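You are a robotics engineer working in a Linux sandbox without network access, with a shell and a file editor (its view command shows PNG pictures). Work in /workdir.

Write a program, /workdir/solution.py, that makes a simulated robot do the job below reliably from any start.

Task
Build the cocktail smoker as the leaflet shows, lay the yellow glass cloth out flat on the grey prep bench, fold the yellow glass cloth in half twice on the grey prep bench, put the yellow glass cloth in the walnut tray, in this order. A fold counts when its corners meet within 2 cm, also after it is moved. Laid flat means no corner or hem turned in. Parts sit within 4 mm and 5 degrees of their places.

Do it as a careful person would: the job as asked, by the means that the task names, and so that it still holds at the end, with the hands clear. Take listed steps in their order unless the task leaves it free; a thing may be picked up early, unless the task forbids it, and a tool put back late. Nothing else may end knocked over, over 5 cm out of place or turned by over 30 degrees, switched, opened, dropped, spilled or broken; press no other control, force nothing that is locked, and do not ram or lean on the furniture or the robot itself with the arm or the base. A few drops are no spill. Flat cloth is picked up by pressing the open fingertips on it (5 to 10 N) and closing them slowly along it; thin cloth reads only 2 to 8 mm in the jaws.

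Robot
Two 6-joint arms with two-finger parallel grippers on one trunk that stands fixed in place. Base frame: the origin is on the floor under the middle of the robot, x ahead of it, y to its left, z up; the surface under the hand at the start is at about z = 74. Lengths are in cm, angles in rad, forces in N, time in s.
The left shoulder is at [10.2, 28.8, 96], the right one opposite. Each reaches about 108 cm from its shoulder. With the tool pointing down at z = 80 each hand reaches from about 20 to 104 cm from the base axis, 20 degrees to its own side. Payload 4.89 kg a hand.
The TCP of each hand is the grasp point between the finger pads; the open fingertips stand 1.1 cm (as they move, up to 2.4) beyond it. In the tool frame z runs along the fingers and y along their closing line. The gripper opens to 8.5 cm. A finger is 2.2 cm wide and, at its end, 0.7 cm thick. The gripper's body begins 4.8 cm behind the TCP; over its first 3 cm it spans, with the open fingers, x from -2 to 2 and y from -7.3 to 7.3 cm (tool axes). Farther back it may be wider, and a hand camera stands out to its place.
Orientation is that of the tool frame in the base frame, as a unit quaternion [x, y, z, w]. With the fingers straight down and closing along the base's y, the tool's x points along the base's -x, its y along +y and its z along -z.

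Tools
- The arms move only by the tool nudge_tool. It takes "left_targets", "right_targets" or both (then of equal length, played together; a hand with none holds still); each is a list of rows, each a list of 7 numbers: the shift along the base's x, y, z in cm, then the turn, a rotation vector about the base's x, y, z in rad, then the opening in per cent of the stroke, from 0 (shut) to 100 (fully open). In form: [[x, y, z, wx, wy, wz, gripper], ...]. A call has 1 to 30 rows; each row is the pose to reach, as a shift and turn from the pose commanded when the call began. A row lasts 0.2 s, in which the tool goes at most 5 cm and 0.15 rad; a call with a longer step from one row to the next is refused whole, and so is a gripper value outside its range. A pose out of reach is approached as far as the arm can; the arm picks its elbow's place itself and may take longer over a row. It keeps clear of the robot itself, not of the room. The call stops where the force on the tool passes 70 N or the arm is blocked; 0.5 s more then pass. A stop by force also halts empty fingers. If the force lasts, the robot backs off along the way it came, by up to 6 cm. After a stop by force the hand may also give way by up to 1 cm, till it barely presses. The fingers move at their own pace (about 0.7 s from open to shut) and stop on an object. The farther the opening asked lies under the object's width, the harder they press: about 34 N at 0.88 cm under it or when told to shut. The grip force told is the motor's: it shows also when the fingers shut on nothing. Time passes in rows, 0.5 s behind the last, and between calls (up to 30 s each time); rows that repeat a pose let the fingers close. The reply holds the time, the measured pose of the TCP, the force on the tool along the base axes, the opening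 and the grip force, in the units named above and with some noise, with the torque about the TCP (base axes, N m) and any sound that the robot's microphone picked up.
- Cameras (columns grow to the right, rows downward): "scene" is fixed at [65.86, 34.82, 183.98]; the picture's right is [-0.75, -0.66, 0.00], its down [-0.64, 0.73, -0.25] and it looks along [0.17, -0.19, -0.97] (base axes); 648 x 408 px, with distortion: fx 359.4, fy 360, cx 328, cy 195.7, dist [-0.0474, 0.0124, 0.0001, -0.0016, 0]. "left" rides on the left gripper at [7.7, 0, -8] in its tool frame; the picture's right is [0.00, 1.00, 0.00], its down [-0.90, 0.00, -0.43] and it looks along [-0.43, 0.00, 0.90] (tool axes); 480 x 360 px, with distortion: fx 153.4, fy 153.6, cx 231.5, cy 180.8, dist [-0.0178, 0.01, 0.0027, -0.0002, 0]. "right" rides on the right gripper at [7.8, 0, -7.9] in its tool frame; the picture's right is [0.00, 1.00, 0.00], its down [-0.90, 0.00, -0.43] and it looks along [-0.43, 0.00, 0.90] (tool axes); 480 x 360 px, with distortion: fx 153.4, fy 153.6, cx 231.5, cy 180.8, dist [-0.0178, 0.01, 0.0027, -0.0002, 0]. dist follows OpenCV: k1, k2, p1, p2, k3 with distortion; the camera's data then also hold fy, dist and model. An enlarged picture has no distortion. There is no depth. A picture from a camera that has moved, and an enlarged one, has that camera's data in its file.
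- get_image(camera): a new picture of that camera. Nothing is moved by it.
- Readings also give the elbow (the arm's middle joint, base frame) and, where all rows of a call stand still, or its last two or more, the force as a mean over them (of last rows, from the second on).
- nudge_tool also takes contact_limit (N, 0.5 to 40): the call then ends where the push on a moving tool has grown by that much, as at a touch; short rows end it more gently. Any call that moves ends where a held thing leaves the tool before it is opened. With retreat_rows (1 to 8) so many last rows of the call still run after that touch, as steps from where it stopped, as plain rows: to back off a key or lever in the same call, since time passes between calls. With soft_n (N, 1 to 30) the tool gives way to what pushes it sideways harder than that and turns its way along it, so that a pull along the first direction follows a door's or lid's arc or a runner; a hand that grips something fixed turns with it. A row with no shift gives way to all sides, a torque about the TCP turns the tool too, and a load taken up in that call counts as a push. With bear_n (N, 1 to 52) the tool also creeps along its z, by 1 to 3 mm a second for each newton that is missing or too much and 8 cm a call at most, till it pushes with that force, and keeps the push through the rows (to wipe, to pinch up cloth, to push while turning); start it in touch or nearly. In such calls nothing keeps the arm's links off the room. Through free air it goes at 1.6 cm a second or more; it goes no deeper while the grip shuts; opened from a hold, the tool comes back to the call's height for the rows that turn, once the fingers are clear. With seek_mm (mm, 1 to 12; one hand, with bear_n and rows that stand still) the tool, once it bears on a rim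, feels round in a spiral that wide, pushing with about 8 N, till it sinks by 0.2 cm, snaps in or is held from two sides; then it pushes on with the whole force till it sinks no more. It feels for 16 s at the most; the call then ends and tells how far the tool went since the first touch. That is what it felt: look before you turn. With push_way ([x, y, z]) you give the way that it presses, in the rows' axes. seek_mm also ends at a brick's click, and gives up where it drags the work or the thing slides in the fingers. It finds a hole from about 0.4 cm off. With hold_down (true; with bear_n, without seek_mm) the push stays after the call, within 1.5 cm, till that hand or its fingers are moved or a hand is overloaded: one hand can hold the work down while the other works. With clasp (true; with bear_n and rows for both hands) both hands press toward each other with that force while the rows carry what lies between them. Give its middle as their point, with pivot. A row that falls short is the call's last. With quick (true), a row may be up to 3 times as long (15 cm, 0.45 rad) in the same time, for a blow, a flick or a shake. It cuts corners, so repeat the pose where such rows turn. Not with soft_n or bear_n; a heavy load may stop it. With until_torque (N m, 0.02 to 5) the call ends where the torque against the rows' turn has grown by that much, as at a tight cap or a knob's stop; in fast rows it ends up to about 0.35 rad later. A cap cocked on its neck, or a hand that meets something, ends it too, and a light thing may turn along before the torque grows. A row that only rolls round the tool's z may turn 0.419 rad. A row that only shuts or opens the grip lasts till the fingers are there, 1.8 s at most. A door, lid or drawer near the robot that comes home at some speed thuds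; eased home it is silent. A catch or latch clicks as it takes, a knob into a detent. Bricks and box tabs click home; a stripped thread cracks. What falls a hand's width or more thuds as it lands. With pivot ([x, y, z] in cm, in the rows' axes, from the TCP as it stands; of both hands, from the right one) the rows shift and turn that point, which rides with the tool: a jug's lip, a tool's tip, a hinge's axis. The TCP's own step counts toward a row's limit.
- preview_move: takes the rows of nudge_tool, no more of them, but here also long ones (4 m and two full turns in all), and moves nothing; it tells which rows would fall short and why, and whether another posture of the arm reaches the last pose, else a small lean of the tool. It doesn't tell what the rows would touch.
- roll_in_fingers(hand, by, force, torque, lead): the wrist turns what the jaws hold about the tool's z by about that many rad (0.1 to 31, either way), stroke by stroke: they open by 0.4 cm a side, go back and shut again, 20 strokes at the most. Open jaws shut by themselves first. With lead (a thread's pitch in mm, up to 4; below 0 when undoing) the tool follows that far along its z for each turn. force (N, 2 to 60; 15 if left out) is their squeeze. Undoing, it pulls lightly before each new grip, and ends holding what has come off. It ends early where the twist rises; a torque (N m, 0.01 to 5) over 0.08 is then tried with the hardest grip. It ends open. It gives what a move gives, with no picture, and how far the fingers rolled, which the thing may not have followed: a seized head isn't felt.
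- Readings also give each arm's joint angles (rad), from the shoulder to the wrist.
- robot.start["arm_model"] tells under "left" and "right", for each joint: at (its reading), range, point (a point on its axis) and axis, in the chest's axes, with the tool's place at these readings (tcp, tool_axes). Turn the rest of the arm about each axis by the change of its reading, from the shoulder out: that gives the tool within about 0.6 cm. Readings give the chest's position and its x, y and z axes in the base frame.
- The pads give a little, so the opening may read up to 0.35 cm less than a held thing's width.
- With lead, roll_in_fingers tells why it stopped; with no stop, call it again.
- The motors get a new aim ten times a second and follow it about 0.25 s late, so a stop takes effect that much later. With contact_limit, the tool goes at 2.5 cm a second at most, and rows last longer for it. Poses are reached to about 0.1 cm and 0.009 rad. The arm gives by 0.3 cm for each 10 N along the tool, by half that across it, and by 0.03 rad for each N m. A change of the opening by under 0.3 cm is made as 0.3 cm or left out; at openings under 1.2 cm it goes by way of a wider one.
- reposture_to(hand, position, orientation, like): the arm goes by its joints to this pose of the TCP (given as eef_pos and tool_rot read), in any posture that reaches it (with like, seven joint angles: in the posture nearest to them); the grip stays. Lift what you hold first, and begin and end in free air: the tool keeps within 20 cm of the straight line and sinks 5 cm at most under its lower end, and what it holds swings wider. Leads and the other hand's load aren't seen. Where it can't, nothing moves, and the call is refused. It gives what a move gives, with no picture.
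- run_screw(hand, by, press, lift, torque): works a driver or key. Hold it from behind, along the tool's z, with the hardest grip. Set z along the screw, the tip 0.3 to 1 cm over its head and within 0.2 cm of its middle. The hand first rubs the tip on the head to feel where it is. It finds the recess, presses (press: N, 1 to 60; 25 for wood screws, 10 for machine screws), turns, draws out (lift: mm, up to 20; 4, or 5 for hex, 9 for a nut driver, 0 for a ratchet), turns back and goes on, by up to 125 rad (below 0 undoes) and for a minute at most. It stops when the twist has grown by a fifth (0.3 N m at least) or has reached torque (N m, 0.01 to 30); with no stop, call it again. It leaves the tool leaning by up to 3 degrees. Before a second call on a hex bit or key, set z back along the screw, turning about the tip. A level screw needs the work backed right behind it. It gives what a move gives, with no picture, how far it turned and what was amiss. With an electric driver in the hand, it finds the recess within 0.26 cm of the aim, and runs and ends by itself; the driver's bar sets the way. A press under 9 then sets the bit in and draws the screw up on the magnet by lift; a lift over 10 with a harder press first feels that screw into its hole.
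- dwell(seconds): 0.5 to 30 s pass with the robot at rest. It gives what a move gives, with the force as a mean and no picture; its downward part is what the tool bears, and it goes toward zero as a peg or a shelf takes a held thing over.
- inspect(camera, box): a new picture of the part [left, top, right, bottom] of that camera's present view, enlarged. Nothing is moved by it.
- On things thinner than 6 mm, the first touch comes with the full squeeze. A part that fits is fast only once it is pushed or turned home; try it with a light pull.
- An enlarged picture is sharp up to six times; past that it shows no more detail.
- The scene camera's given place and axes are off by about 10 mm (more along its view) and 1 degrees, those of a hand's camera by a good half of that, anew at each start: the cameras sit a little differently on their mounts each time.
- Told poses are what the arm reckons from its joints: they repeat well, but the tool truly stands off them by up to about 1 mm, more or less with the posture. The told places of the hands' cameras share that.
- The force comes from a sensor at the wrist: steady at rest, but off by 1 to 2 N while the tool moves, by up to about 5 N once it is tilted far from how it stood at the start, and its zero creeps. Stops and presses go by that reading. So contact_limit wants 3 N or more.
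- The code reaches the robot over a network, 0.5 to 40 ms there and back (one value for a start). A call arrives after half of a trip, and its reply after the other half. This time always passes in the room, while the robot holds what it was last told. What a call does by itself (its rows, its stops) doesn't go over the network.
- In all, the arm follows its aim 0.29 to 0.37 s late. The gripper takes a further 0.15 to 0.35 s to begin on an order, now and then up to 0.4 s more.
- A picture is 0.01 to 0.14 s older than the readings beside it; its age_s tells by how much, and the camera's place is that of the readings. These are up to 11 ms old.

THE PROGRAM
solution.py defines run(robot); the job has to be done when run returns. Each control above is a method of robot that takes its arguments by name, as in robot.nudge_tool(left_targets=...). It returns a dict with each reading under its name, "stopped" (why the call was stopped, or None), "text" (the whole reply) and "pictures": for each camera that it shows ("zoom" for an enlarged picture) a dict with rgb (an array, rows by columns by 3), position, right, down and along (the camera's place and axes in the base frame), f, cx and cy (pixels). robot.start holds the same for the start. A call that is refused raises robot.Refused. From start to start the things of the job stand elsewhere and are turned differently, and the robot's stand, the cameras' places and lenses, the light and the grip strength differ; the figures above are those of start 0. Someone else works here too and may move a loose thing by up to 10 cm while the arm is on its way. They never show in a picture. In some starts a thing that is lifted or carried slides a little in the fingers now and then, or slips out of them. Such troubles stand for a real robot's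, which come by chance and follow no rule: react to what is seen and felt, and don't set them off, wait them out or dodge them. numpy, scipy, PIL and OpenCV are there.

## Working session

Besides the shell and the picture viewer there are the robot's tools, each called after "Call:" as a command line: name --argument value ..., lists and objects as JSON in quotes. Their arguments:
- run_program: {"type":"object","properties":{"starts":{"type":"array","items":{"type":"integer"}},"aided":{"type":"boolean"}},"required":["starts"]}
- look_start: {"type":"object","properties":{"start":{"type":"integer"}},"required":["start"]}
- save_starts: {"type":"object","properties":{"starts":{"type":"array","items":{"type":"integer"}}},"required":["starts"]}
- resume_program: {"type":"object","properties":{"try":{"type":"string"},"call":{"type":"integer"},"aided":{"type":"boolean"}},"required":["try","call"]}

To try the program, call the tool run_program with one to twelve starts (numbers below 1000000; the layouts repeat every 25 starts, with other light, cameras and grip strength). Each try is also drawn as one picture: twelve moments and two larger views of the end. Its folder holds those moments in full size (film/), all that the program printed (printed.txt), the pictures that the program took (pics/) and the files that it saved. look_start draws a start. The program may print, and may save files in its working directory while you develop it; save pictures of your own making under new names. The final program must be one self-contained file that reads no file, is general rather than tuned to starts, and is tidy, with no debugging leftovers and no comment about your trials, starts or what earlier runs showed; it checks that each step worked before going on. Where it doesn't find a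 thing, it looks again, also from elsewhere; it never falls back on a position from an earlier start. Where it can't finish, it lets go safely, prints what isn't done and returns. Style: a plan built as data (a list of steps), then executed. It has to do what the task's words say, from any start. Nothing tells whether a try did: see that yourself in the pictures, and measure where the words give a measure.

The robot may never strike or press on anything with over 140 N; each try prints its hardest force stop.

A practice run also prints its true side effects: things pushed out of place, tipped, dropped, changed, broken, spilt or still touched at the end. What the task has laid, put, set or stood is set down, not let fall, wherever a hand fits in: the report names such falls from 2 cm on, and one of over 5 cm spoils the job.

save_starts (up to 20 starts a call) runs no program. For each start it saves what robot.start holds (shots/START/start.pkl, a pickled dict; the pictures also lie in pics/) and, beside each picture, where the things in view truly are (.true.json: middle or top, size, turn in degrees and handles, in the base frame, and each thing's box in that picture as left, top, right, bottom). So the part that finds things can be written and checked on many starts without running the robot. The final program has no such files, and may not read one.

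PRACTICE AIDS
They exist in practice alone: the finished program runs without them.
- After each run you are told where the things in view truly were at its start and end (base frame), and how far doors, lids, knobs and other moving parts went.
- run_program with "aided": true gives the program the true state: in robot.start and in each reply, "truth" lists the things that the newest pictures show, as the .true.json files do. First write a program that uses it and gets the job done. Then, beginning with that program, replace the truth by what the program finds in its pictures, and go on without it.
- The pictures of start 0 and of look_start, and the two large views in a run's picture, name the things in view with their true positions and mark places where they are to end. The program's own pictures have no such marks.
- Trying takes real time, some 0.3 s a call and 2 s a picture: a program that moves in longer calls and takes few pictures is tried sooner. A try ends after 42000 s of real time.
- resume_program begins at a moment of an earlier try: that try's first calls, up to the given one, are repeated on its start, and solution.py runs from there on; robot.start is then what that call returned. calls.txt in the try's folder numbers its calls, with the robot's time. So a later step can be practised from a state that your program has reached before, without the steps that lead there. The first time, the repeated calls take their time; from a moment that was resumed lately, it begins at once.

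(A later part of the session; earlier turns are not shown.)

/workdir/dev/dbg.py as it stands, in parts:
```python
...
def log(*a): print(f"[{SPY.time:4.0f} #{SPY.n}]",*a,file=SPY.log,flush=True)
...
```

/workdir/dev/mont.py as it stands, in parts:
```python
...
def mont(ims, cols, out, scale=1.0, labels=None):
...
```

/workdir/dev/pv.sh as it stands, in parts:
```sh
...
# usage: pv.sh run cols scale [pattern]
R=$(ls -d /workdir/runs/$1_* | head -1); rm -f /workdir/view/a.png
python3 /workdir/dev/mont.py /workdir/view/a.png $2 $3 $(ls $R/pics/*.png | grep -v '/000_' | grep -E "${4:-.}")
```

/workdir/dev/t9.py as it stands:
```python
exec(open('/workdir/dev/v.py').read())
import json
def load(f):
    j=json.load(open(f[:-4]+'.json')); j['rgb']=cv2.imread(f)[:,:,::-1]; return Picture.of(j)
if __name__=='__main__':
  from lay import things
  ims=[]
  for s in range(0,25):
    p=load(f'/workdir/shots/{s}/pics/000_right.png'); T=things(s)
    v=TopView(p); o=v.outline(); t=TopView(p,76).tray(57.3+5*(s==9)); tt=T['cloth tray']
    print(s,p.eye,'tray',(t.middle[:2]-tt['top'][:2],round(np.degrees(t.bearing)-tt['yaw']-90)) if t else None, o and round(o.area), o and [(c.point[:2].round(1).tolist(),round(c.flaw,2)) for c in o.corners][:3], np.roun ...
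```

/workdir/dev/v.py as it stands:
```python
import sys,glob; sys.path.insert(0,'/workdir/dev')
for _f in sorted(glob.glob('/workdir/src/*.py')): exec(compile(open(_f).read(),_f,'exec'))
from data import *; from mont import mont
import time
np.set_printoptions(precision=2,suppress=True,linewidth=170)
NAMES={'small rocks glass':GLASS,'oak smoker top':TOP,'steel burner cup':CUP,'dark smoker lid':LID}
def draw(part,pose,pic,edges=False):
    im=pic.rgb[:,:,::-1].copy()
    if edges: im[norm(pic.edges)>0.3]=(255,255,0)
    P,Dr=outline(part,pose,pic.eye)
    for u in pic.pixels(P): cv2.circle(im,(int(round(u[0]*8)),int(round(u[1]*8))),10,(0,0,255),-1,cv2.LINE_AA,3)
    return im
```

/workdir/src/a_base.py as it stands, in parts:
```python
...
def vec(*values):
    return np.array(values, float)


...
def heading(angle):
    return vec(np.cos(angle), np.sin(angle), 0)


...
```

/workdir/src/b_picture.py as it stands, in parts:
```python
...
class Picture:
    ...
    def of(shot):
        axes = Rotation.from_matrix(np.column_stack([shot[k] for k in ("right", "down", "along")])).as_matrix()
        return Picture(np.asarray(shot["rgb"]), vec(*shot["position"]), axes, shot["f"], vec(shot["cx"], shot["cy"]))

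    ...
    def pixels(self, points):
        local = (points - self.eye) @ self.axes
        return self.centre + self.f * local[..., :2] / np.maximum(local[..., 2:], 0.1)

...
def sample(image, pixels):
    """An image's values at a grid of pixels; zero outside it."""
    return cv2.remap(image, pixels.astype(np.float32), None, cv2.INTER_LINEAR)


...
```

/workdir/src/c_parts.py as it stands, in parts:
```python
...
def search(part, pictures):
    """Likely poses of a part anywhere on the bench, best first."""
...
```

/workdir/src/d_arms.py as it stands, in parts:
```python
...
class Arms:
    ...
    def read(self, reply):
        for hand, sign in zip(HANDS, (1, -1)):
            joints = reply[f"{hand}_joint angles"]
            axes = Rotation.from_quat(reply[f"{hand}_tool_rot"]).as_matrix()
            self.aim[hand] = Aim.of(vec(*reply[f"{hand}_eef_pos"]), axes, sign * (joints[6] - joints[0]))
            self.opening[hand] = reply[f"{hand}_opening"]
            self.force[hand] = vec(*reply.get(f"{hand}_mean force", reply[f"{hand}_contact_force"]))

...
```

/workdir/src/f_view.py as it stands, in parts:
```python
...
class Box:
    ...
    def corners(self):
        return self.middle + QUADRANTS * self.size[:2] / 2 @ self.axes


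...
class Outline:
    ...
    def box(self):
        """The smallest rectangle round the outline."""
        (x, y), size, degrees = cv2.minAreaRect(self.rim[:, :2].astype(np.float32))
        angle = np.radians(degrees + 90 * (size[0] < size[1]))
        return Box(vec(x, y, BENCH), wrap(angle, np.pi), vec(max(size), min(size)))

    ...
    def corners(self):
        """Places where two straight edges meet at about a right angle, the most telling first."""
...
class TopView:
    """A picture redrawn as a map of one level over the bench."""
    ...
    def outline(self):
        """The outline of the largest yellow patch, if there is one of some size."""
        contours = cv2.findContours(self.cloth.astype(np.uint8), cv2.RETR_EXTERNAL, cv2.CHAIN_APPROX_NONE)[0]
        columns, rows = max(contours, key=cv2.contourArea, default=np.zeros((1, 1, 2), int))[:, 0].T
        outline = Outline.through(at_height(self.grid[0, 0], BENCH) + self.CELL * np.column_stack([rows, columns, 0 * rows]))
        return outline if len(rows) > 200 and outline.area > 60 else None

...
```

```bash
cd /workdir; for s in 0 19 9; do echo == $s; head -14 runs/027_start$s/log.txt | cut -c1-330; done
```

```text
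== 0
[  30 #8] look area 362 box [81.37 -0.47] -0.64 [21.62 21.57] [([70.4, -5.6], 0.62), ([75.7, -9.7], 0.84), ([86.1, -10.6], 1.23), ([93.6, 1.3], 1.27), ([70.2, 2.4], 1.28)] TRUE [[84.1, -10.0, 74.1], [72.7, -2.2, 74.4], [70.1, -5.6, 74.4], [95.0, 2.1, 74.1]] 0.34 [13.8, 26.1, 16.3, 4.3, 14.7, 22.7]
[  30 #8] place 56.7 -23.5 23.2 [79.2   5.95 74.  ]
[  34 #10] look area 357 box [81.32 -0.3 ] 0.95 [21.51 21.35] [([70.2, -5.6], 0.56), ([76.2, -9.8], 0.8), ([93.8, 1.5], 0.93), ([86.4, -9.8], 1.24), ([91.3, -3.6], 1.37)] TRUE [[84.1, -10.0, 74.1], [72.7, -2.2, 74.4], [70.1, -5.6, 74.4], [95.0, 2.1, 74.1]] 0.34 [13.8, 26.1, 16.3, 4.3, 14.7, 22.7]
[  48 #14] pinched [0.0] [[84.1, -10.0, 74.1], [71.6, -3.3, 74.0], [70.9, -5.0, 74.1], [95.0, 2.1, 74.1]] 0.35
[  60 #19] look area 373 box [81.22 -0.35] 0.85 [22.14 21.59] [([69.7, -4.8], 0.85), ([93.8, 2.7], 1.12), ([86.6, -9.8], 1.19), ([76.3, -10.6], 1.28), ([82.9, 10.5], 1.32)] TRUE [[84.1, -10.0, 74.1], [72.2, -2.5, 74.1], [69.8, -5.3, 74.2], [95.0, 2.3, 74.1]] 0.36 [14.1, 26.3, 16.4, 3.7, 15.1, 23.3]
[  73 #23] pinched [0.12] [[84.1, -10.0, 74.1], [71.4, -3.6, 74.0], [71.2, -3.9, 74.1], [95.0, 2.3, 74.1]] 0.35
[  81 #25] look area 501 box [ 78.29 -17.96] 1.53 [38.63 19.9 ] [([70.0, 1.5], 0.36), ([87.4, -37.7], 0.96), ([88.1, -5.0], 1.04), ([75.5, -32.2], 1.15), ([83.7, -21.1], 1.25)] TRUE [[87.9, -9.5, 74.1], [70.7, -22.1, 74.1], [77.9, -24.9, 87.5], [70.0, 1.9, 74.1]] 0.38 [21.3, 31.0, 21.2, 15.5, 22.7, 24.0]
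[ 100 #28] pinched [0.25] [[88.1, -9.2, 74.1], [70.7, -22.2, 74.1], [77.8, -24.7, 87.4], [71.3, 0.5, 74.0]] 0.37
[ 110 #31] stretched 33.86 [ 0.9 -2.5  0.1] [-0.8  0.7 -0.2] -1.57 1.57
[ 112 #32] eased [0.71 0.24 0.22] [-0.6  -1.56 -0.19] [[76.6, 19.3, 81.4], [74.0, -19.5, 80.1], [70.3, -18.5, 102.8], [72.0, 17.0, 103.1]] 0.22
[ 112 #32] twist {'right': np.float64(-2.356194490192345), 'left': np.float64(-0.7853981633974483)}
[ 114 #33]    STOP stopped in row 8 (right hand): the held thing left the tool; the commanded pose is now the measured one
[ 124 #35] laid [[107.7, -1.7, 74.1], [77.4, 2.5, 74.1], [79.9, 3.7, 76.6], [97.0, 18.4, 74.2]] 0.38
[ 138 #41] look area 366 box [90.73  3.58] 0.46 [24.7  24.28] [([106.9, -1.9], 0.53), ([77.6, 8.6], 0.58), ([80.7, -1.6], 0.63), ([100.8, 10.5], 0.83), ([90.0, 13.0], 0.97)] TRUE [[108.3, -1.6, 74.1], [77.4, 2.4, 74.1], [79.8, 3.6, 76.7], [94.9, 19.9, 74.1]] 0.4 [31.2, 22.4, 25.3, 3.7, 29.1, 24.7]
== 19
[  29 #8] look area 372 box [81.59 -0.29] 0.93 [22.05 21.78] [([70.2, -5.6], 0.49), ([76.2, -10.0], 0.71), ([94.5, 2.3], 0.79), ([86.3, -10.5], 1.04), ([91.2, -4.6], 1.39)] TRUE [[84.1, -10.0, 74.1], [72.7, -2.2, 74.4], [70.1, -5.6, 74.4], [95.0, 2.1, 74.1]] 0.34 [13.8, 26.1, 16.3, 4.3, 14.7, 22.7]
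[  29 #8] place 56.85 -19.3 16.4 [79.35 -0.85 74.  ]
[  34 #10] look area 367 box [81.48 -0.14] 0.94 [21.93 21.48] [([94.5, 2.1], 0.74), ([76.4, -9.8], 0.83), ([70.3, -5.6], 0.87), ([86.2, -9.8], 1.14), ([76.1, 9.0], 1.41)] TRUE [[84.1, -10.0, 74.1], [72.7, -2.2, 74.4], [70.1, -5.6, 74.4], [95.0, 2.1, 74.1]] 0.34 [13.8, 26.1, 16.3, 4.3, 14.7, 22.7]
[  46 #14] pinched [1.29] [[84.3, -10.1, 74.1], [72.1, -2.6, 74.2], [69.0, -4.8, 74.4], [95.0, 2.1, 74.1]] 0.35
[  49 #15]    STOP stopped in row 13 (right hand): the held thing left the tool; the commanded pose is now the measured one
[  52 #16] look area 364 box [74.51 -9.88] 1.09 [29.07 18.52] [([86.7, 0.1], 0.41), ([65.8, -9.2], 0.94), ([78.2, -21.8], 1.11), ([87.0, -4.6], 1.23), ([62.5, -19.8], 1.34)] TRUE [[72.1, -19.9, 74.1], [61.4, -15.4, 74.1], [64.4, -11.7, 74.1], [87.1, 0.3, 74.1]] 0.3 [11.6, 25.7, 25.2, 4.8, 11.2, 30.1]
[  66 #19] pinched [0.28] [[72.3, -19.6, 74.1], [61.4, -15.4, 74.1], [64.4, -11.7, 74.1], [85.8, -1.1, 74.0]] 0.31
[  79 #23] stretched 44.44 [-0.6  0.6  0.8] [-0.3  1.3 -0.9] -1.57 1.57
[  81 #24] eased [-0.02  0.42  0.57] [-0.35  0.95 -0.77] [[79.9, 24.8, 81.3], [66.9, 0.7, 74.2], [68.2, 14.3, 74.1], [71.7, 22.3, 102.9]] 0.28
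[  81 #24] twist {'right': np.float64(-2.3561944901923453), 'left': np.float64(-0.7853981633974483)}
[  95 #27] laid [[97.8, -1.0, 74.1], [76.8, -12.1, 74.2], [90.7, 2.4, 74.1], [102.3, 11.6, 74.1]] 0.44
[ 108 #33] look area 424 box [94.98 -5.36] 0.73 [36.04 19.55] [([77.0, -12.1], 0.57), ([104.4, -3.5], 0.63), ([103.8, 11.6], 0.74), ([102.6, -11.5], 1.19), ([105.9, 6.5], 1.3)] TRUE [[97.8, -1.1, 74.1], [76.8, -12.1, 74.2], [90.7, 2.4, 74.1], [101.9, 13.4, 74.1]] 0.46 [23.7, 15.7, 15.1, 20.1, 7.9, 35.8]
[ 126 #37] pinched [0.28] [[97.8, -1.1, 74.1], [78.6, -11.8, 74.0], [90.1, 2.4, 74.1], [102.1, 12.8, 74.1]] 0.45
[ 135 #39] look area 502 box [ 78.61 -22.26] -1.57 [43.08 21.61] [([68.6, -28.5], 0.53), ([87.0, -0.8], 0.64), ([89.4, -43.7], 0.89), ([77.0, -37.9], 0.92), ([89.0, -3.0], 1.04)] TRUE [[82.3, -13.1, 74.1], [78.9, -29.0, 88.1], [68.4, -28.1, 74.7], [87.4, -0.5, 74.1]] 0.36 [21.5, 33.5, 13.6, 17.0, 20.5, 32.9]
== 9
[  31 #8] look area 361 box [86.25 15.34] 1.10 [21.91 21.51] [([99.3, 17.6], 0.69), ([75.4, 9.6], 0.77), ([81.0, 5.7], 0.92), ([91.6, 6.4], 1.28), ([96.2, 22.6], 1.35)] TRUE [[89.1, 5.0, 74.1], [77.7, 12.9, 74.4], [75.1, 9.4, 74.4], [100.0, 17.2, 74.1]] 0.34 [13.9, 26.1, 16.4, 4.4, 14.7, 22.7]
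[  31 #8] place 61.8 -7.6 34.3 [84.3 10.  74. ]
[  36 #10] look area 364 box [86.51 15.1 ] 0.95 [21.86 21.32] [([99.4, 17.1], 0.71), ([81.5, 5.3], 0.76), ([75.7, 9.5], 0.92), ([91.6, 5.6], 1.2), ([96.4, 11.5], 1.34)] TRUE [[89.1, 5.0, 74.1], [77.7, 12.9, 74.4], [75.1, 9.4, 74.4], [100.0, 17.2, 74.1]] 0.34 [13.9, 26.1, 16.4, 4.4, 14.7, 22.7]
[  54 #14] pinched [0.4] [[89.5, 5.0, 74.1], [75.5, 8.5, 74.8], [73.1, 10.9, 74.2], [100.0, 17.2, 74.1]] 0.36
[  61 #16] look area 426 box [82.19 -5.37] -1.44 [38.66 18.53] [([88.0, 14.8], 0.56), ([72.2, 0.7], 0.96), ([93.8, -23.3], 1.05), ([83.9, -18.7], 1.16), ([73.6, -7.6], 1.2)] TRUE [[75.0, -5.9, 74.1], [79.0, -5.9, 87.8], [74.7, 1.8, 74.1], [88.2, 14.9, 74.1]] 0.28 [14.3, 18.8, 24.6, 16.3, 7.7, 26.6]
[  79 #19] pinched [0.27] [[75.4, -5.6, 74.1], [79.0, -5.8, 87.7], [75.0, 2.1, 74.1], [87.3, 13.3, 74.0]] 0.27
[  90 #22] stretched 37.55 [-0.3 -2.9  0. ] [-1.4  3.2 -0.9] -1.57 1.57
[  91 #23] eased [-0.46 -0.81 -0.14] [-1.33  1.06 -0.38] [[81.1, 18.2, 86.9], [75.3, -8.9, 102.7], [71.0, 6.6, 82.0], [76.8, 34.0, 103.0]] 0.33
[  91 #23] twist {'right': np.float64(-2.356194490192345), 'left': np.float64(-0.7853981633974483)}
[ 105 #26] laid [[87.0, 5.2, 74.4], [60.3, 17.4, 75.8], [74.5, 0.5, 74.1], [103.8, 22.4, 74.1]] 0.57
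[ 119 #32] look area 625 box [83.63 19.72] 0.62 [36.94 29.08] [([87.7, 4.9], 0.4), ([74.6, 0.8], 0.46), ([60.9, 19.8], 0.69), ([67.8, 26.3], 1.02), ([105.1, 21.0], 1.14)] TRUE [[87.6, 4.4, 74.3], [63.0, 17.7, 74.3], [74.6, 0.4, 74.1], [103.8, 22.9, 74.1]] 0.58 [28.0, 36.9, 24.6, 20.8, 13.6, 41.1]
[ 136 #36] pinched [0.13] [[87.3, 3.1, 74.3], [63.2, 16.2, 74.3], [75.0, 2.4, 74.0], [102.9, 23.2, 74.1]] 0.56
[ 142 #38] look area 563 box [82.45 11.85] -0.02 [43.58 23.27] [([87.6, 3.7], 0.52), ([60.8, 18.6], 0.58), ([74.6, 0.4], 0.76), ([98.8, 14.9], 1.04), ([67.8, 23.7], 1.16)] TRUE [[87.3, 3.1, 74.3], [63.1, 16.3, 74.3], [74.4, -0.2, 74.1], [102.9, 23.2, 74.1]] 0.57 [27.6, 36.9, 25.4, 20.0, 13.3, 40.4]
[ 154 #41] pinched [0.32] [[86.9, 3.3, 74.3], [61.3, 18.7, 75.4], [74.1, 0.0, 74.1], [102.4, 23.3, 74.1]] 0.55
```

```bash
cd /workdir; cat > dev/tv.py <<'E'
exec(open('/workdir/dev/t9.py').read().split("if __name__")[0])
def top(f,half=26,scale=1.0,mount=None):
    p=load(f); v=TopView(p); o=v.outline()
    c=o.box.middle if o else vec(80,0,74); k=9*scale; n=int(2*half*k)
    g=np.dstack([*np.meshgrid(c[0]+half-np.arange(n)/k,c[1]+half-np.arange(n)/k,indexing='ij'),np.full((n,n),74.2)])
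    im=np.ascontiguousarray(sample(p.rgb,p.pixels(g))[:,:,::-1])
    uv=lambda P:(int((c[1]+half-P[1])*k),int((c[0]+half-P[0])*k))
    if o:
        for P in o.rim[::2]: cv2.circle(im,uv(P),0,(0,0,255),-1)
        for q in o.corners[:5]:
            cv2.line(im,uv(q.point),uv(q.point+3*heading(q.inward)),(255,0,0),1); cv2.putText(im,f'{q.flaw:.2f}',uv(q.point),0,0.45,(255,255,255),1)
    return im
def looks(run):
    out=[]
    for f in sorted(glob.glob(f'/workdir/runs/{run}/pics/*_zoom.json')):
        j=json.load(open(f))
        if 200<j['f']<240 and j['position'][2]>105: out.append(f[:-5]+'.png')
    return out
if __name__=='__main__':
    fs=[]
    for a in sys.argv[2:]:
        r,*idx=a.split(':'); L=looks(r); fs+=[L[int(i)] for i in idx[0].split(',')] if idx else L
    mont([top(f) for f in fs],int(sys.argv[1]),'/workdir/view/a.png',labels=[f.split('/')[-3][4:]+' '+f.split('/')[-1][:3] for f in fs])
E
python3 dev/tv.py 4 027_start0:1,3,4,5 027_start19:1,2 027_start9:1,2
```

```text
(no output)
```

View /workdir/view/a.png

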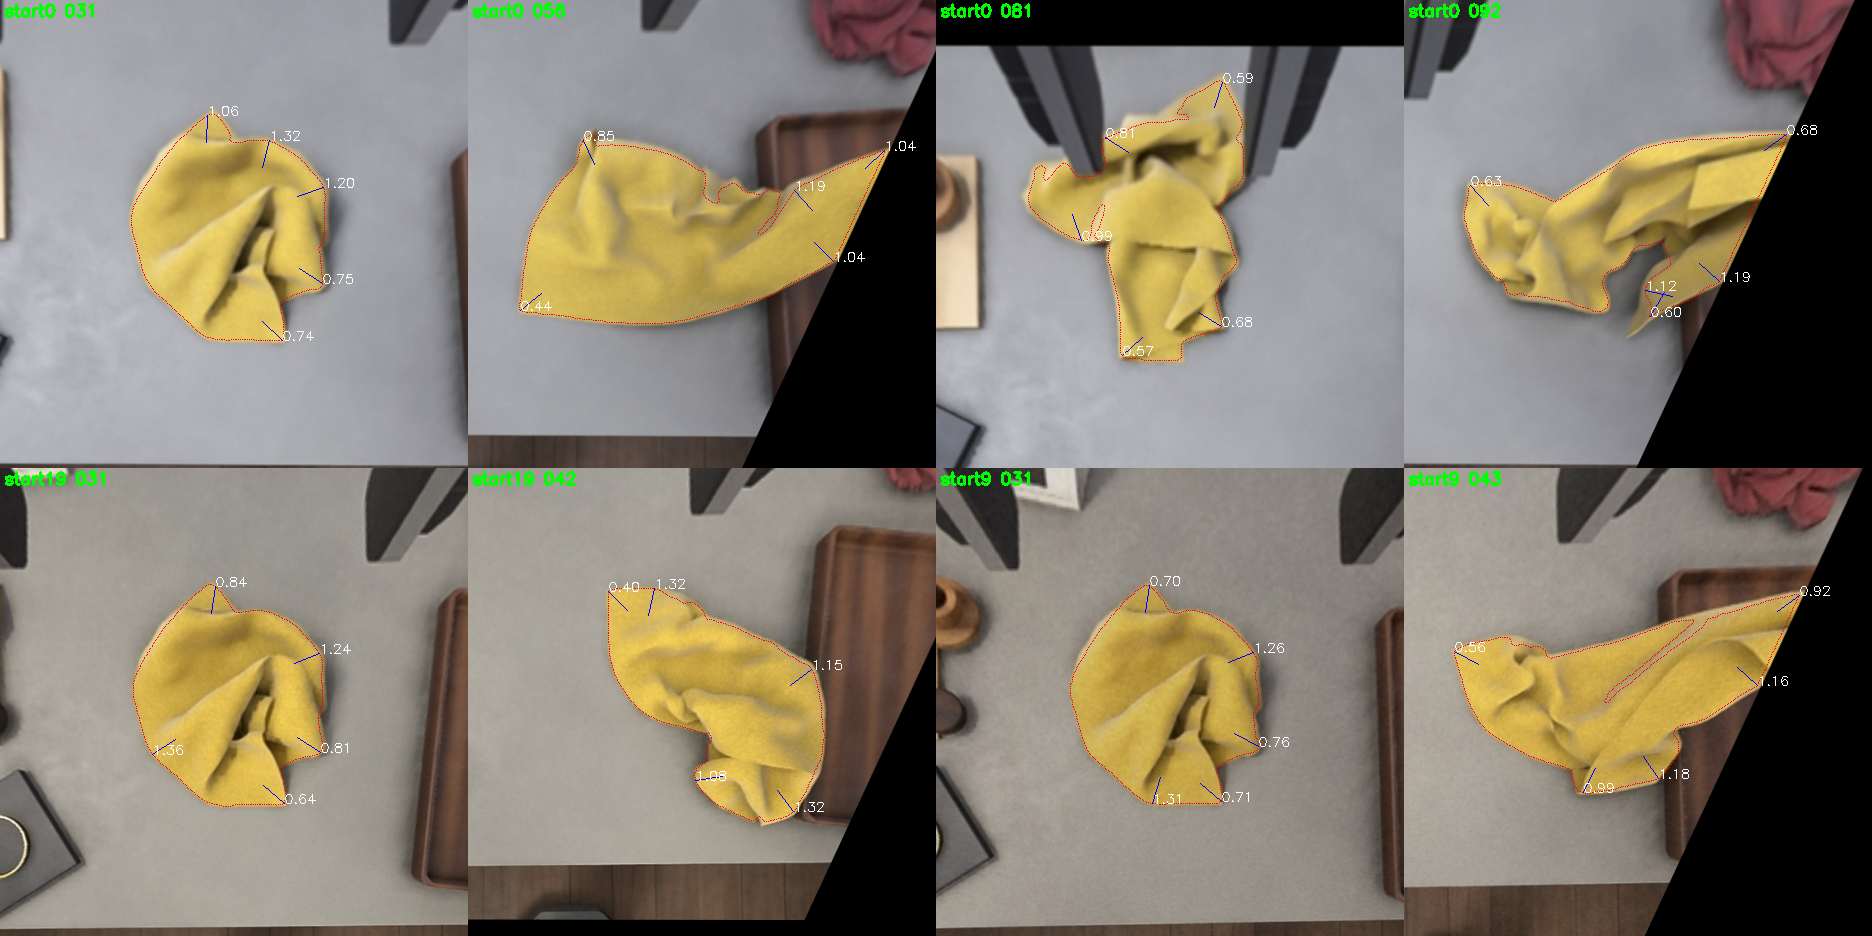

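```bash
cd /workdir; cat > dev/t10.py <<'E'
exec(open('/workdir/dev/tv.py').read().split("if __name__=='__main__':\n    fs")[0])
import re,ast
def dataset(runs):
    D=[]
    for r in runs:
        L=looks(r); T=[ast.literal_eval(re.search(r'TRUE (\[\[.*?\]\])',l).group(1)) for l in open(f'/workdir/runs/{r}/log.txt') if ' look area' in l]
        D+=list(zip(L,map(np.array,T)))
    return D
if __name__=='__main__':
    D=dataset(['027_start0','027_start19','027_start9']); print(len(D))
    p=load(D[1][0]); S=p.shades
    ims=[]
    for k in (1,3,20,21):
        p=load(D[k][0]); S=p.shades
        ims+=[p.rgb[:,:,::-1],cv2.applyColorMap(((S[...,2])*300+20).clip(0,255).astype(np.uint8),cv2.COLORMAP_TURBO),cv2.applyColorMap(((S[...,2]-1.3*S[...,1])*300+60).clip(0,255).astype(np.uint8),cv2.COLORMAP_TURBO)]
    mont(ims[:9],3,'/workdir/view/a.png',1.1)
E
python3 dev/t10.py; ls runs/027_start0/pics/*.json | head -0
```

```text
42
```

View /workdir/view/a.png

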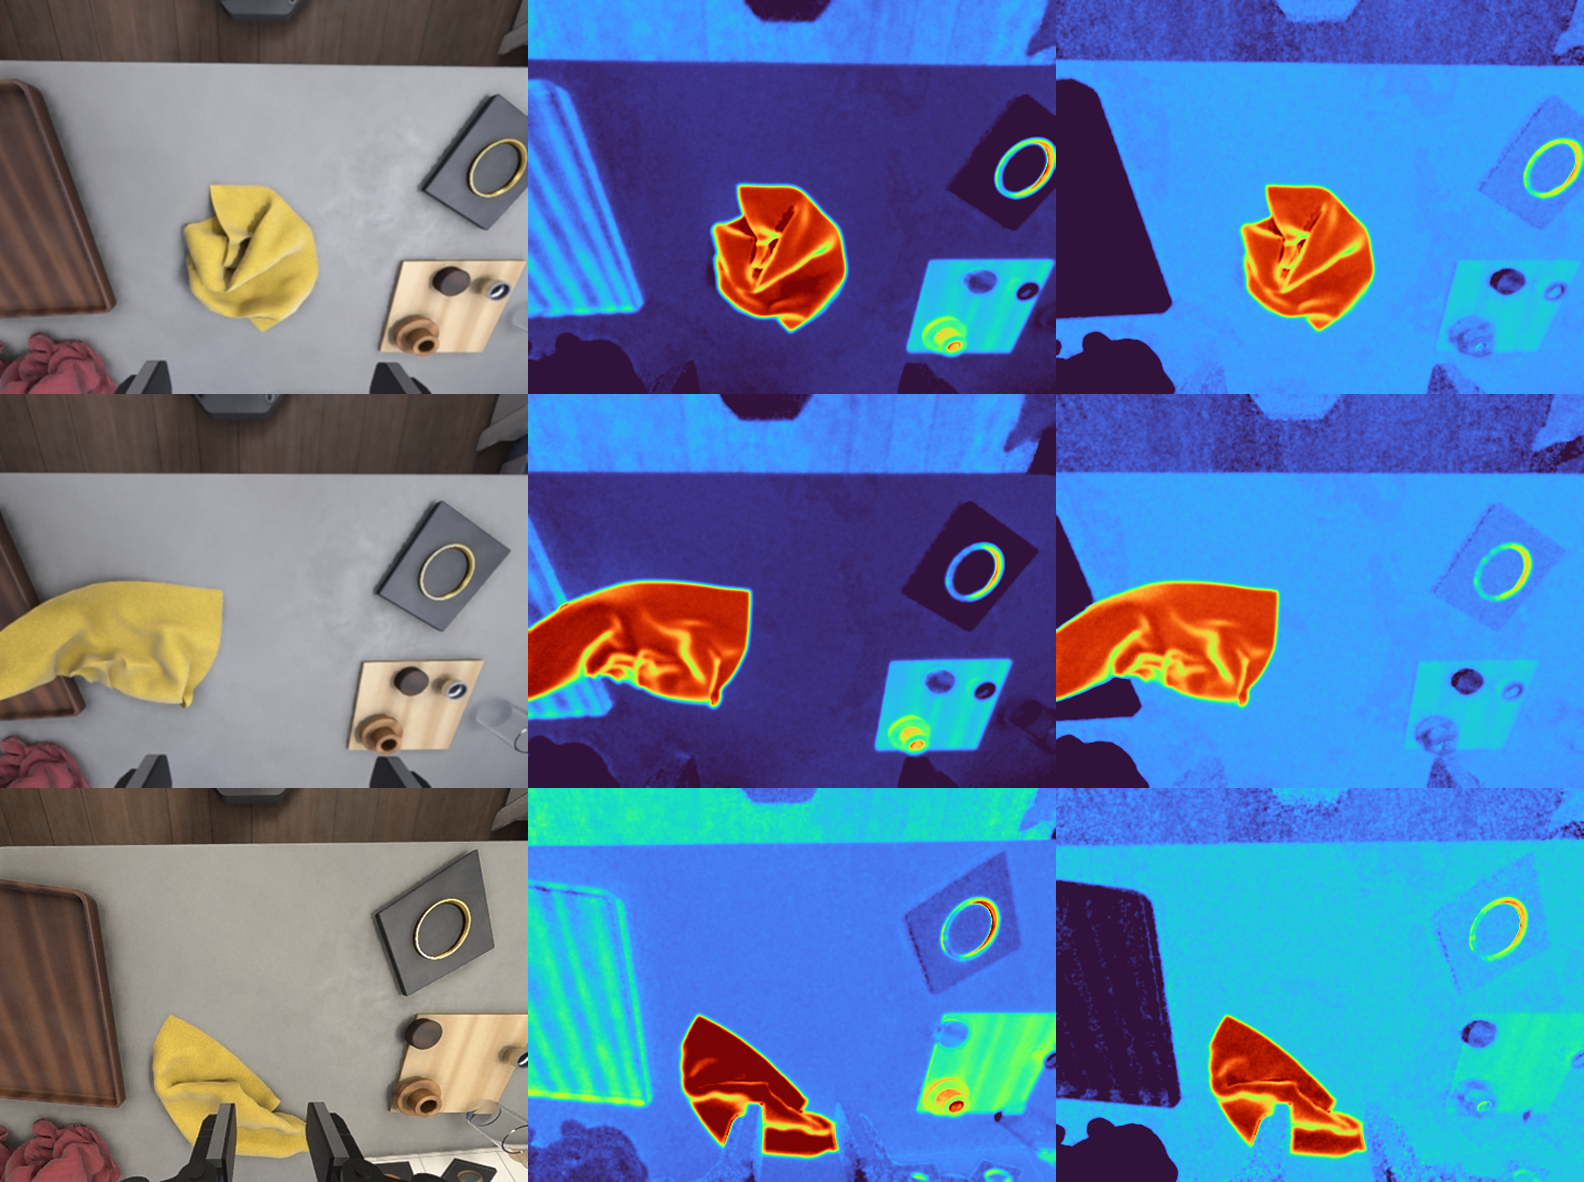

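```bash
cd /workdir; ls; ls src dev; wc -l src/*.py; cat src/a_base.py src/b_picture.py
```

```text
__pycache__
dev
pics
runs
shots
solution.py
src
start0
view
dev:
b.sh
cl.py
data.py
dbg.py
e1.py
e10.py
e11.py
e12.py
e13.py
e2.py
e3.py
e4.py
e5.py
e6.py
e7.py
e8.py
e9.py
errs.pkl
lay.py
lib.py
mk.sh
mont.py
over.pkl
pv.sh
r1.py
r2.py
s1.py
s2.py
t1.py
t10.py
t2.py
t3.py
t4.py
t5.py
t6.py
t7.py
t8.py
t9.py
tv.py
v.py

src:
a_base.py
b_picture.py
c_parts.py
d_arms.py
e_smoker.py
f_view.py
g_cloth.py
   75 src/a_base.py
   80 src/b_picture.py
  226 src/c_parts.py
  176 src/d_arms.py
  255 src/e_smoker.py
  122 src/f_view.py
  273 src/g_cloth.py
 1207 total
"""Builds the cocktail smoker, lays the glass cloth flat, folds it twice and puts it in the tray.

Lengths are in cm, angles in rad, forces in N; places are in the robot's base frame.
"""
from dataclasses import dataclass, replace
from functools import cached_property
from typing import Callable

import cv2
import numpy as np
from scipy import ndimage
from scipy.spatial.transform import Rotation

LEFT, RIGHT = HANDS = ("left", "right")
BENCH = 74.0
UP = np.array([0.0, 0.0, 1.0])
ARM_BASE = {LEFT: np.array([6.0, 42.0, 96.0]), RIGHT: np.array([6.0, -42.0, 96.0])}


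class Trouble(Exception):
    """A step can't be finished."""


# ---------------------------------------------------------------- geometry

def vec(*values):
    return np.array(values, float)


def norm(v):
    return np.linalg.norm(v, axis=-1)


def unit(v):
    return v / np.maximum(norm(v), 1e-9)[..., None]


def level(v):
    """The horizontal part of a vector."""
    return vec(v[0], v[1], 0)


def at_height(point, z):
    return vec(point[0], point[1], z)


def heading(angle):
    return vec(np.cos(angle), np.sin(angle), 0)


def bearing(v):
    return np.arctan2(v[1], v[0])


def wrap(angle, period=2 * np.pi):
    return (angle + period / 2) % period - period / 2


def angle_between(a, b):
    return np.arctan2(norm(np.cross(a, b)), a @ b)


def turn(rotation_vector):
    return Rotation.from_rotvec(rotation_vector).as_matrix()


def swing(a, b):
    """The rotation vector of the shortest turn from direction a to direction b."""
    return unit(np.cross(a, b)) * angle_between(a, b)


def leaning(angle, toward):
    """The unit vector that leans from the vertical by an angle toward a bearing."""
    return np.cos(angle) * UP + np.sin(angle) * heading(toward)


# ---------------------------------------------------------------- pictures

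@dataclass
class Picture:
    """A picture without distortion; the columns of axes are its right, down and along."""
    rgb: np.ndarray
    eye: np.ndarray
    axes: np.ndarray
    f: float
    centre: np.ndarray

    @staticmethod
    def of(shot):
        axes = Rotation.from_matrix(np.column_stack([shot[k] for k in ("right", "down", "along")])).as_matrix()
        return Picture(np.asarray(shot["rgb"]), vec(*shot["position"]), axes, shot["f"], vec(shot["cx"], shot["cy"]))

    def mounted(self, error):
        """The picture with its camera's place corrected by a shift and a turn in its own axes."""
        return replace(self, eye=self.eye + self.axes @ error[:3], axes=self.axes @ turn(error[3:]))

    def pixels(self, points):
        local = (points - self.eye) @ self.axes
        return self.centre + self.f * local[..., :2] / np.maximum(local[..., 2:], 0.1)

    def on_level(self, pixels, z):
        """Where the rays through pixels meet the height z."""
        flat = (np.asarray(pixels, float) - self.centre) / self.f
        rays = np.concatenate([flat, np.ones_like(flat[..., :1])], -1) @ self.axes.T
        return self.eye + rays * (z - self.eye[2]) / rays[..., 2:]

    def shows(self, points):
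        pixels = self.pixels(points)
        return ((pixels > 1) & (pixels < np.array(self.rgb.shape[1::-1]) - 2)).all(-1)

    @cached_property
    def edges(self):
        """Thin edges, each as its strength (0 to 1) times the unit vector of twice its bearing."""
        smooth = cv2.GaussianBlur(np.sqrt(self.rgb.astype(np.float32) + 10), (0, 0), 1.0)
        dx, dy = (cv2.Sobel(smooth, cv2.CV_32F, i, 1 - i) / 8 for i in (1, 0))
        tensor = np.dstack([(dx * dx - dy * dy).mean(2), (2 * dx * dy).mean(2)])
        soft = np.hypot(*(cv2.GaussianBlur(d, (0, 0), 3.5) for d in (dx, dy)))
        crisp = np.sqrt(norm(tensor)) - np.sqrt((soft ** 2).mean(2))
        faint = max(0.04, 4 * np.sqrt(np.median(norm(tensor))))
        dx, dy = ((d * 30 / faint).astype(np.int16) for d in (dx, dy))
        strength = (cv2.Canny(dx, dy, 20, 30, L2gradient=True) > 0) * (crisp / faint - 0.4).clip(0, 1)
        return (unit(tensor) * strength[..., None]).astype(np.float32)

    @cached_property
    def shades(self):
        """Lightness, red over green and green over blue, as logarithms."""
        log = np.log(cv2.GaussianBlur(self.rgb.astype(np.float32), (0, 0), 0.8) + 4)
        return np.dstack([log.mean(2), log[..., 0] - log[..., 1], log[..., 1] - log[..., 2]])

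    @cached_property
    def tints(self):
        """The shades against the grey of the bench, for a picture that shows mostly bench."""
        return self.shades - np.median(self.shades[::4, ::4], axis=(0, 1))


def sample(image, pixels):
    """An image's values at a grid of pixels; zero outside it."""
    return cv2.remap(image, pixels.astype(np.float32), None, cv2.INTER_LINEAR)


def mosaic(plain, tiles):
    """Joins enlarged pictures of one view, at the exposure of that view's plain picture."""
    f = tiles[0].f
    corners = np.array([((vec(*t.rgb.shape[1::-1]) - 1) * k - t.centre) * f / t.f for t in tiles for k in (0, 1)])
    centre = -corners.min(0)
    size = (corners.max(0) + centre).astype(int)
    grid = np.dstack(np.meshgrid(np.arange(size[0]), np.arange(size[1]))) - centre
    joined = sample(plain.rgb.astype(np.float32), grid * plain.f / f + plain.centre)
    for tile in tiles:
        pixels = grid * tile.f / f + tile.centre
        inside = ((pixels >= 0) & (pixels <= vec(*tile.rgb.shape[1::-1]) - 1)).all(-1)
        values = sample(tile.rgb.astype(np.float32), pixels)[inside]
        joined[inside] = values * np.median(joined[inside][::7] / (values[::7] + 1), axis=0)
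    return replace(tiles[0], rgb=joined.clip(0, 255).astype(np.uint8), centre=centre)
```

```bash
cd /workdir; cat src/d_arms.py
```

```text
# ---------------------------------------------------------------- the arms

STROKE = 8.5
FINGERS_DOWN = np.diag([-1.0, 1.0, -1.0])
CLEAR_HEIGHT = BENCH + 20


def finger_length(opening):
    """How far the fingertips stand beyond the TCP."""
    return 2.4 - 1.3 * ((opening - 0.5) / 8) ** 2


@dataclass(frozen=True)
class Aim:
    """A pose of the tool: fingers down, turned by yaw, then leaned by a horizontal rotation vector."""
    tcp: np.ndarray
    yaw: float = 0.0
    lean: np.ndarray = (0.0, 0.0, 0.0)

    @staticmethod
    def of(tcp, axes, yaw_near=0.0):
        lean = swing(-UP, axes[:, 2])
        yaw = bearing(-turn(-lean) @ axes[:, 0])
        return Aim(tcp, yaw_near + wrap(yaw - yaw_near), lean)

    @cached_property
    def axes(self):
        return turn(self.lean) @ turn(self.yaw * UP) @ FINGERS_DOWN

    def point(self, local):
        return self.tcp + local @ self.axes.T

    def moved(self, shift):
        return replace(self, tcp=self.tcp + shift)

    def raised_to(self, z):
        return self.moved(max(0, z - self.tcp[2]) * UP)

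    def toward(self, other, share):
        mix = [(1 - share) * np.asarray(a) + share * np.asarray(b)
               for a, b in ((self.tcp, other.tcp), (self.yaw, other.yaw), (self.lean, other.lean))]
        return Aim(*mix)


def spare_reach(hand, aim):
    """How much farther the arm could stretch, or its wrist sink toward the bench, with the tool at this aim."""
    wrist = aim.point(vec(0, 0, -24.2)) - ARM_BASE[hand]
    outward = heading(bearing(wrist) + np.arcsin(min(1, 13.4 / norm(wrist[:2]))) * (1 if hand == LEFT else -1))
    wrist = wrist - 10 * unit(np.cross(aim.axes[:, 2], np.cross(UP, outward)))
    return min(81.7 - np.hypot(wrist @ outward, wrist[2]), ARM_BASE[hand][2] + wrist[2] - (BENCH + 10))


def within_reach(hand, aim, pivot=0.0, spare=1.0):
    """The aim, leaned outward about a point on the tool's axis as little as the arm needs."""
    pivot = vec(0, 0, pivot)
    outward = np.cross(-UP, unit(level(aim.tcp - ARM_BASE[hand])))
    for angle in np.arange(0, 1.2, 0.02):
        axes = turn(angle * outward) @ aim.axes
        leaned = Aim.of(aim.point(pivot) - axes @ pivot, axes, aim.yaw)
        if spare_reach(hand, leaned) > spare:
            return leaned
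    raise Trouble(f"the {hand} hand can't reach {np.round(aim.tcp)}")


class Arms:
    """The robot's two hands and their cameras."""

    def __init__(self, robot):
        self.robot = robot
        self.aim, self.opening, self.force = {}, {}, {}
        self.read(robot.start)
        self.grip = dict(self.opening)
        self.mount = {hand: np.zeros(6) for hand in HANDS}
        self.cameras = {}
        for hand in HANDS:
            picture, aim = self.plain(hand), self.aim[hand]
            self.cameras[hand] = replace(picture, eye=(picture.eye - aim.tcp) @ aim.axes, axes=aim.axes.T @ picture.axes)

    def read(self, reply):
        for hand, sign in zip(HANDS, (1, -1)):
            joints = reply[f"{hand}_joint angles"]
            axes = Rotation.from_quat(reply[f"{hand}_tool_rot"]).as_matrix()
            self.aim[hand] = Aim.of(vec(*reply[f"{hand}_eef_pos"]), axes, sign * (joints[6] - joints[0]))
            self.opening[hand] = reply[f"{hand}_opening"]
            self.force[hand] = vec(*reply.get(f"{hand}_mean force", reply[f"{hand}_contact_force"]))

    def play(self, rows, **options):
        """Plays rows (aim, opening) for each hand named; tells why they were stopped, if they were."""
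        for first in range(0, max(map(len, rows.values())), 30):
            targets = {}
            for hand, all_rows in rows.items():
                start = self.aim[hand] if first == 0 else all_rows[first - 1][0]
                targets[f"{hand}_targets"] = [
                    [*map(float, aim.tcp - start.tcp),
                     *map(float, Rotation.from_matrix(aim.axes @ start.axes.T).as_rotvec()),
                     float(np.clip(100 * opening / STROKE, 0, 100))]
                    for aim, opening in all_rows[first:first + 30]]
                self.grip[hand] = all_rows[first:first + 30][-1][1]
            reply = self.robot.nudge_tool(**targets, **options)
            self.read(reply)
            if reply["stopped"]:
                return reply["stopped"]
        return None

    def follow(self, way, pace=4.0, rest=1, **options):
        """Moves through a list of {hand: aim} at pace cm a row; tells why it was stopped, if it was."""
        last = {hand: self.aim[hand] for hand in way[0]}
        rows = {hand: [] for hand in last}
        for goals in way:
            count = int(np.ceil(max(max(norm(goal.tcp - last[hand].tcp) / pace, 0.01,
                                        np.hypot(goal.yaw - last[hand].yaw, norm(np.subtract(goal.lean, last[hand].lean))) / 0.12)
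                                    for hand, goal in goals.items())))
            for hand, goal in goals.items():
                rows[hand] += [(last[hand].toward(goal, (i + 1) / count), self.grip[hand]) for i in range(count)]
            last = goals
        return self.play({hand: r + r[-1:] * rest for hand, r in rows.items()}, **options)

    def move(self, hand, *aims, **options):
        return self.follow([{hand: aim} for aim in aims], **options)

    def travel(self, hand, aim, height=CLEAR_HEIGHT, pace=4.0):
        """Goes to an aim over everything lower than the TCP at that height."""
        ends = [within_reach(hand, end.raised_to(height), spare=0.3) for end in (self.aim[hand], aim)]
        return self.move(hand, *ends, aim, pace=pace, rest=2)

    def feel(self, hand, aim, pace, force=4.0):
        """Moves toward an aim till something is touched; tells how far short of it the hand is."""
        self.move(hand, aim, pace=pace, rest=0, contact_limit=force)
        return norm(aim.tcp - self.aim[hand].tcp)

    def jaws(self, opening, *hands):
        self.play({hand: [(self.aim[hand], opening)] for hand in hands})

    def press(self, aims, force, openings):
        """Bears down with the fingertips while the hands follow {hand: aims} and the jaws those openings."""
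        return self.play({hand: list(zip(way, openings)) for hand, way in aims.items()},
                         bear_n=force, push_way=[0, 0, -1])

    def plain(self, hand):
        return Picture.of(self.robot.get_image(camera=hand)["pictures"][hand])

    def zoom(self, hand, box):
        return Picture.of(self.robot.inspect(camera=hand, box=[int(x) for x in box])["pictures"]["zoom"])

    def camera(self, hand):
        """The hand's camera as it stands, without a new picture."""
        camera, aim = self.cameras[hand], self.aim[hand]
        return replace(camera, eye=aim.point(camera.eye), axes=aim.axes @ camera.axes).mounted(self.mount[hand])

    def close_up(self, hand, point, radius):
        """An enlarged picture of what lies within radius of a point."""
        camera = self.camera(hand)
        half = camera.f * radius / max(norm(point - camera.eye) - radius / 2, 1)
        size = vec(*camera.rgb.shape[1::-1])
        middle = camera.pixels(point).clip(20, size - 20)
        return self.zoom(hand, [*(middle - half).clip(0), *np.minimum(middle + half, size)]).mounted(self.mount[hand])

    def overview(self, hand):
        """A sharp picture of all that the camera sees above the fingers."""
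        height, width = self.cameras[hand].rgb.shape[:2]
        tiles = [self.zoom(hand, vec(column, row, column + 1, row + 1) * np.tile([width, height], 2) / 3)
                 for row in range(2) for column in range(3)]
        return mosaic(self.plain(hand), tiles).mounted(self.mount[hand])

    def viewpoint(self, hand, point, distance, toward, slant, pitch, roll=0.0):
        """The aim from which the camera sees a point from that distance, looking toward a bearing at a slant
        from the vertical, with the tool pitched and rolled so much; both slant more where reach is short."""
        for more in np.arange(0, 1, 0.05):
            lean = -(pitch + more) * heading(toward + np.pi / 2) + roll * heading(toward)
            eye = point + distance * leaning(slant + more, toward + np.pi)
            aim = Aim(eye - Aim(eye, toward, lean).axes @ self.cameras[hand].eye, toward, lean)
            if spare_reach(hand, aim) > 1:
                return aim
        raise Trouble(f"the {hand} camera can't get near {np.round(point)}")
```

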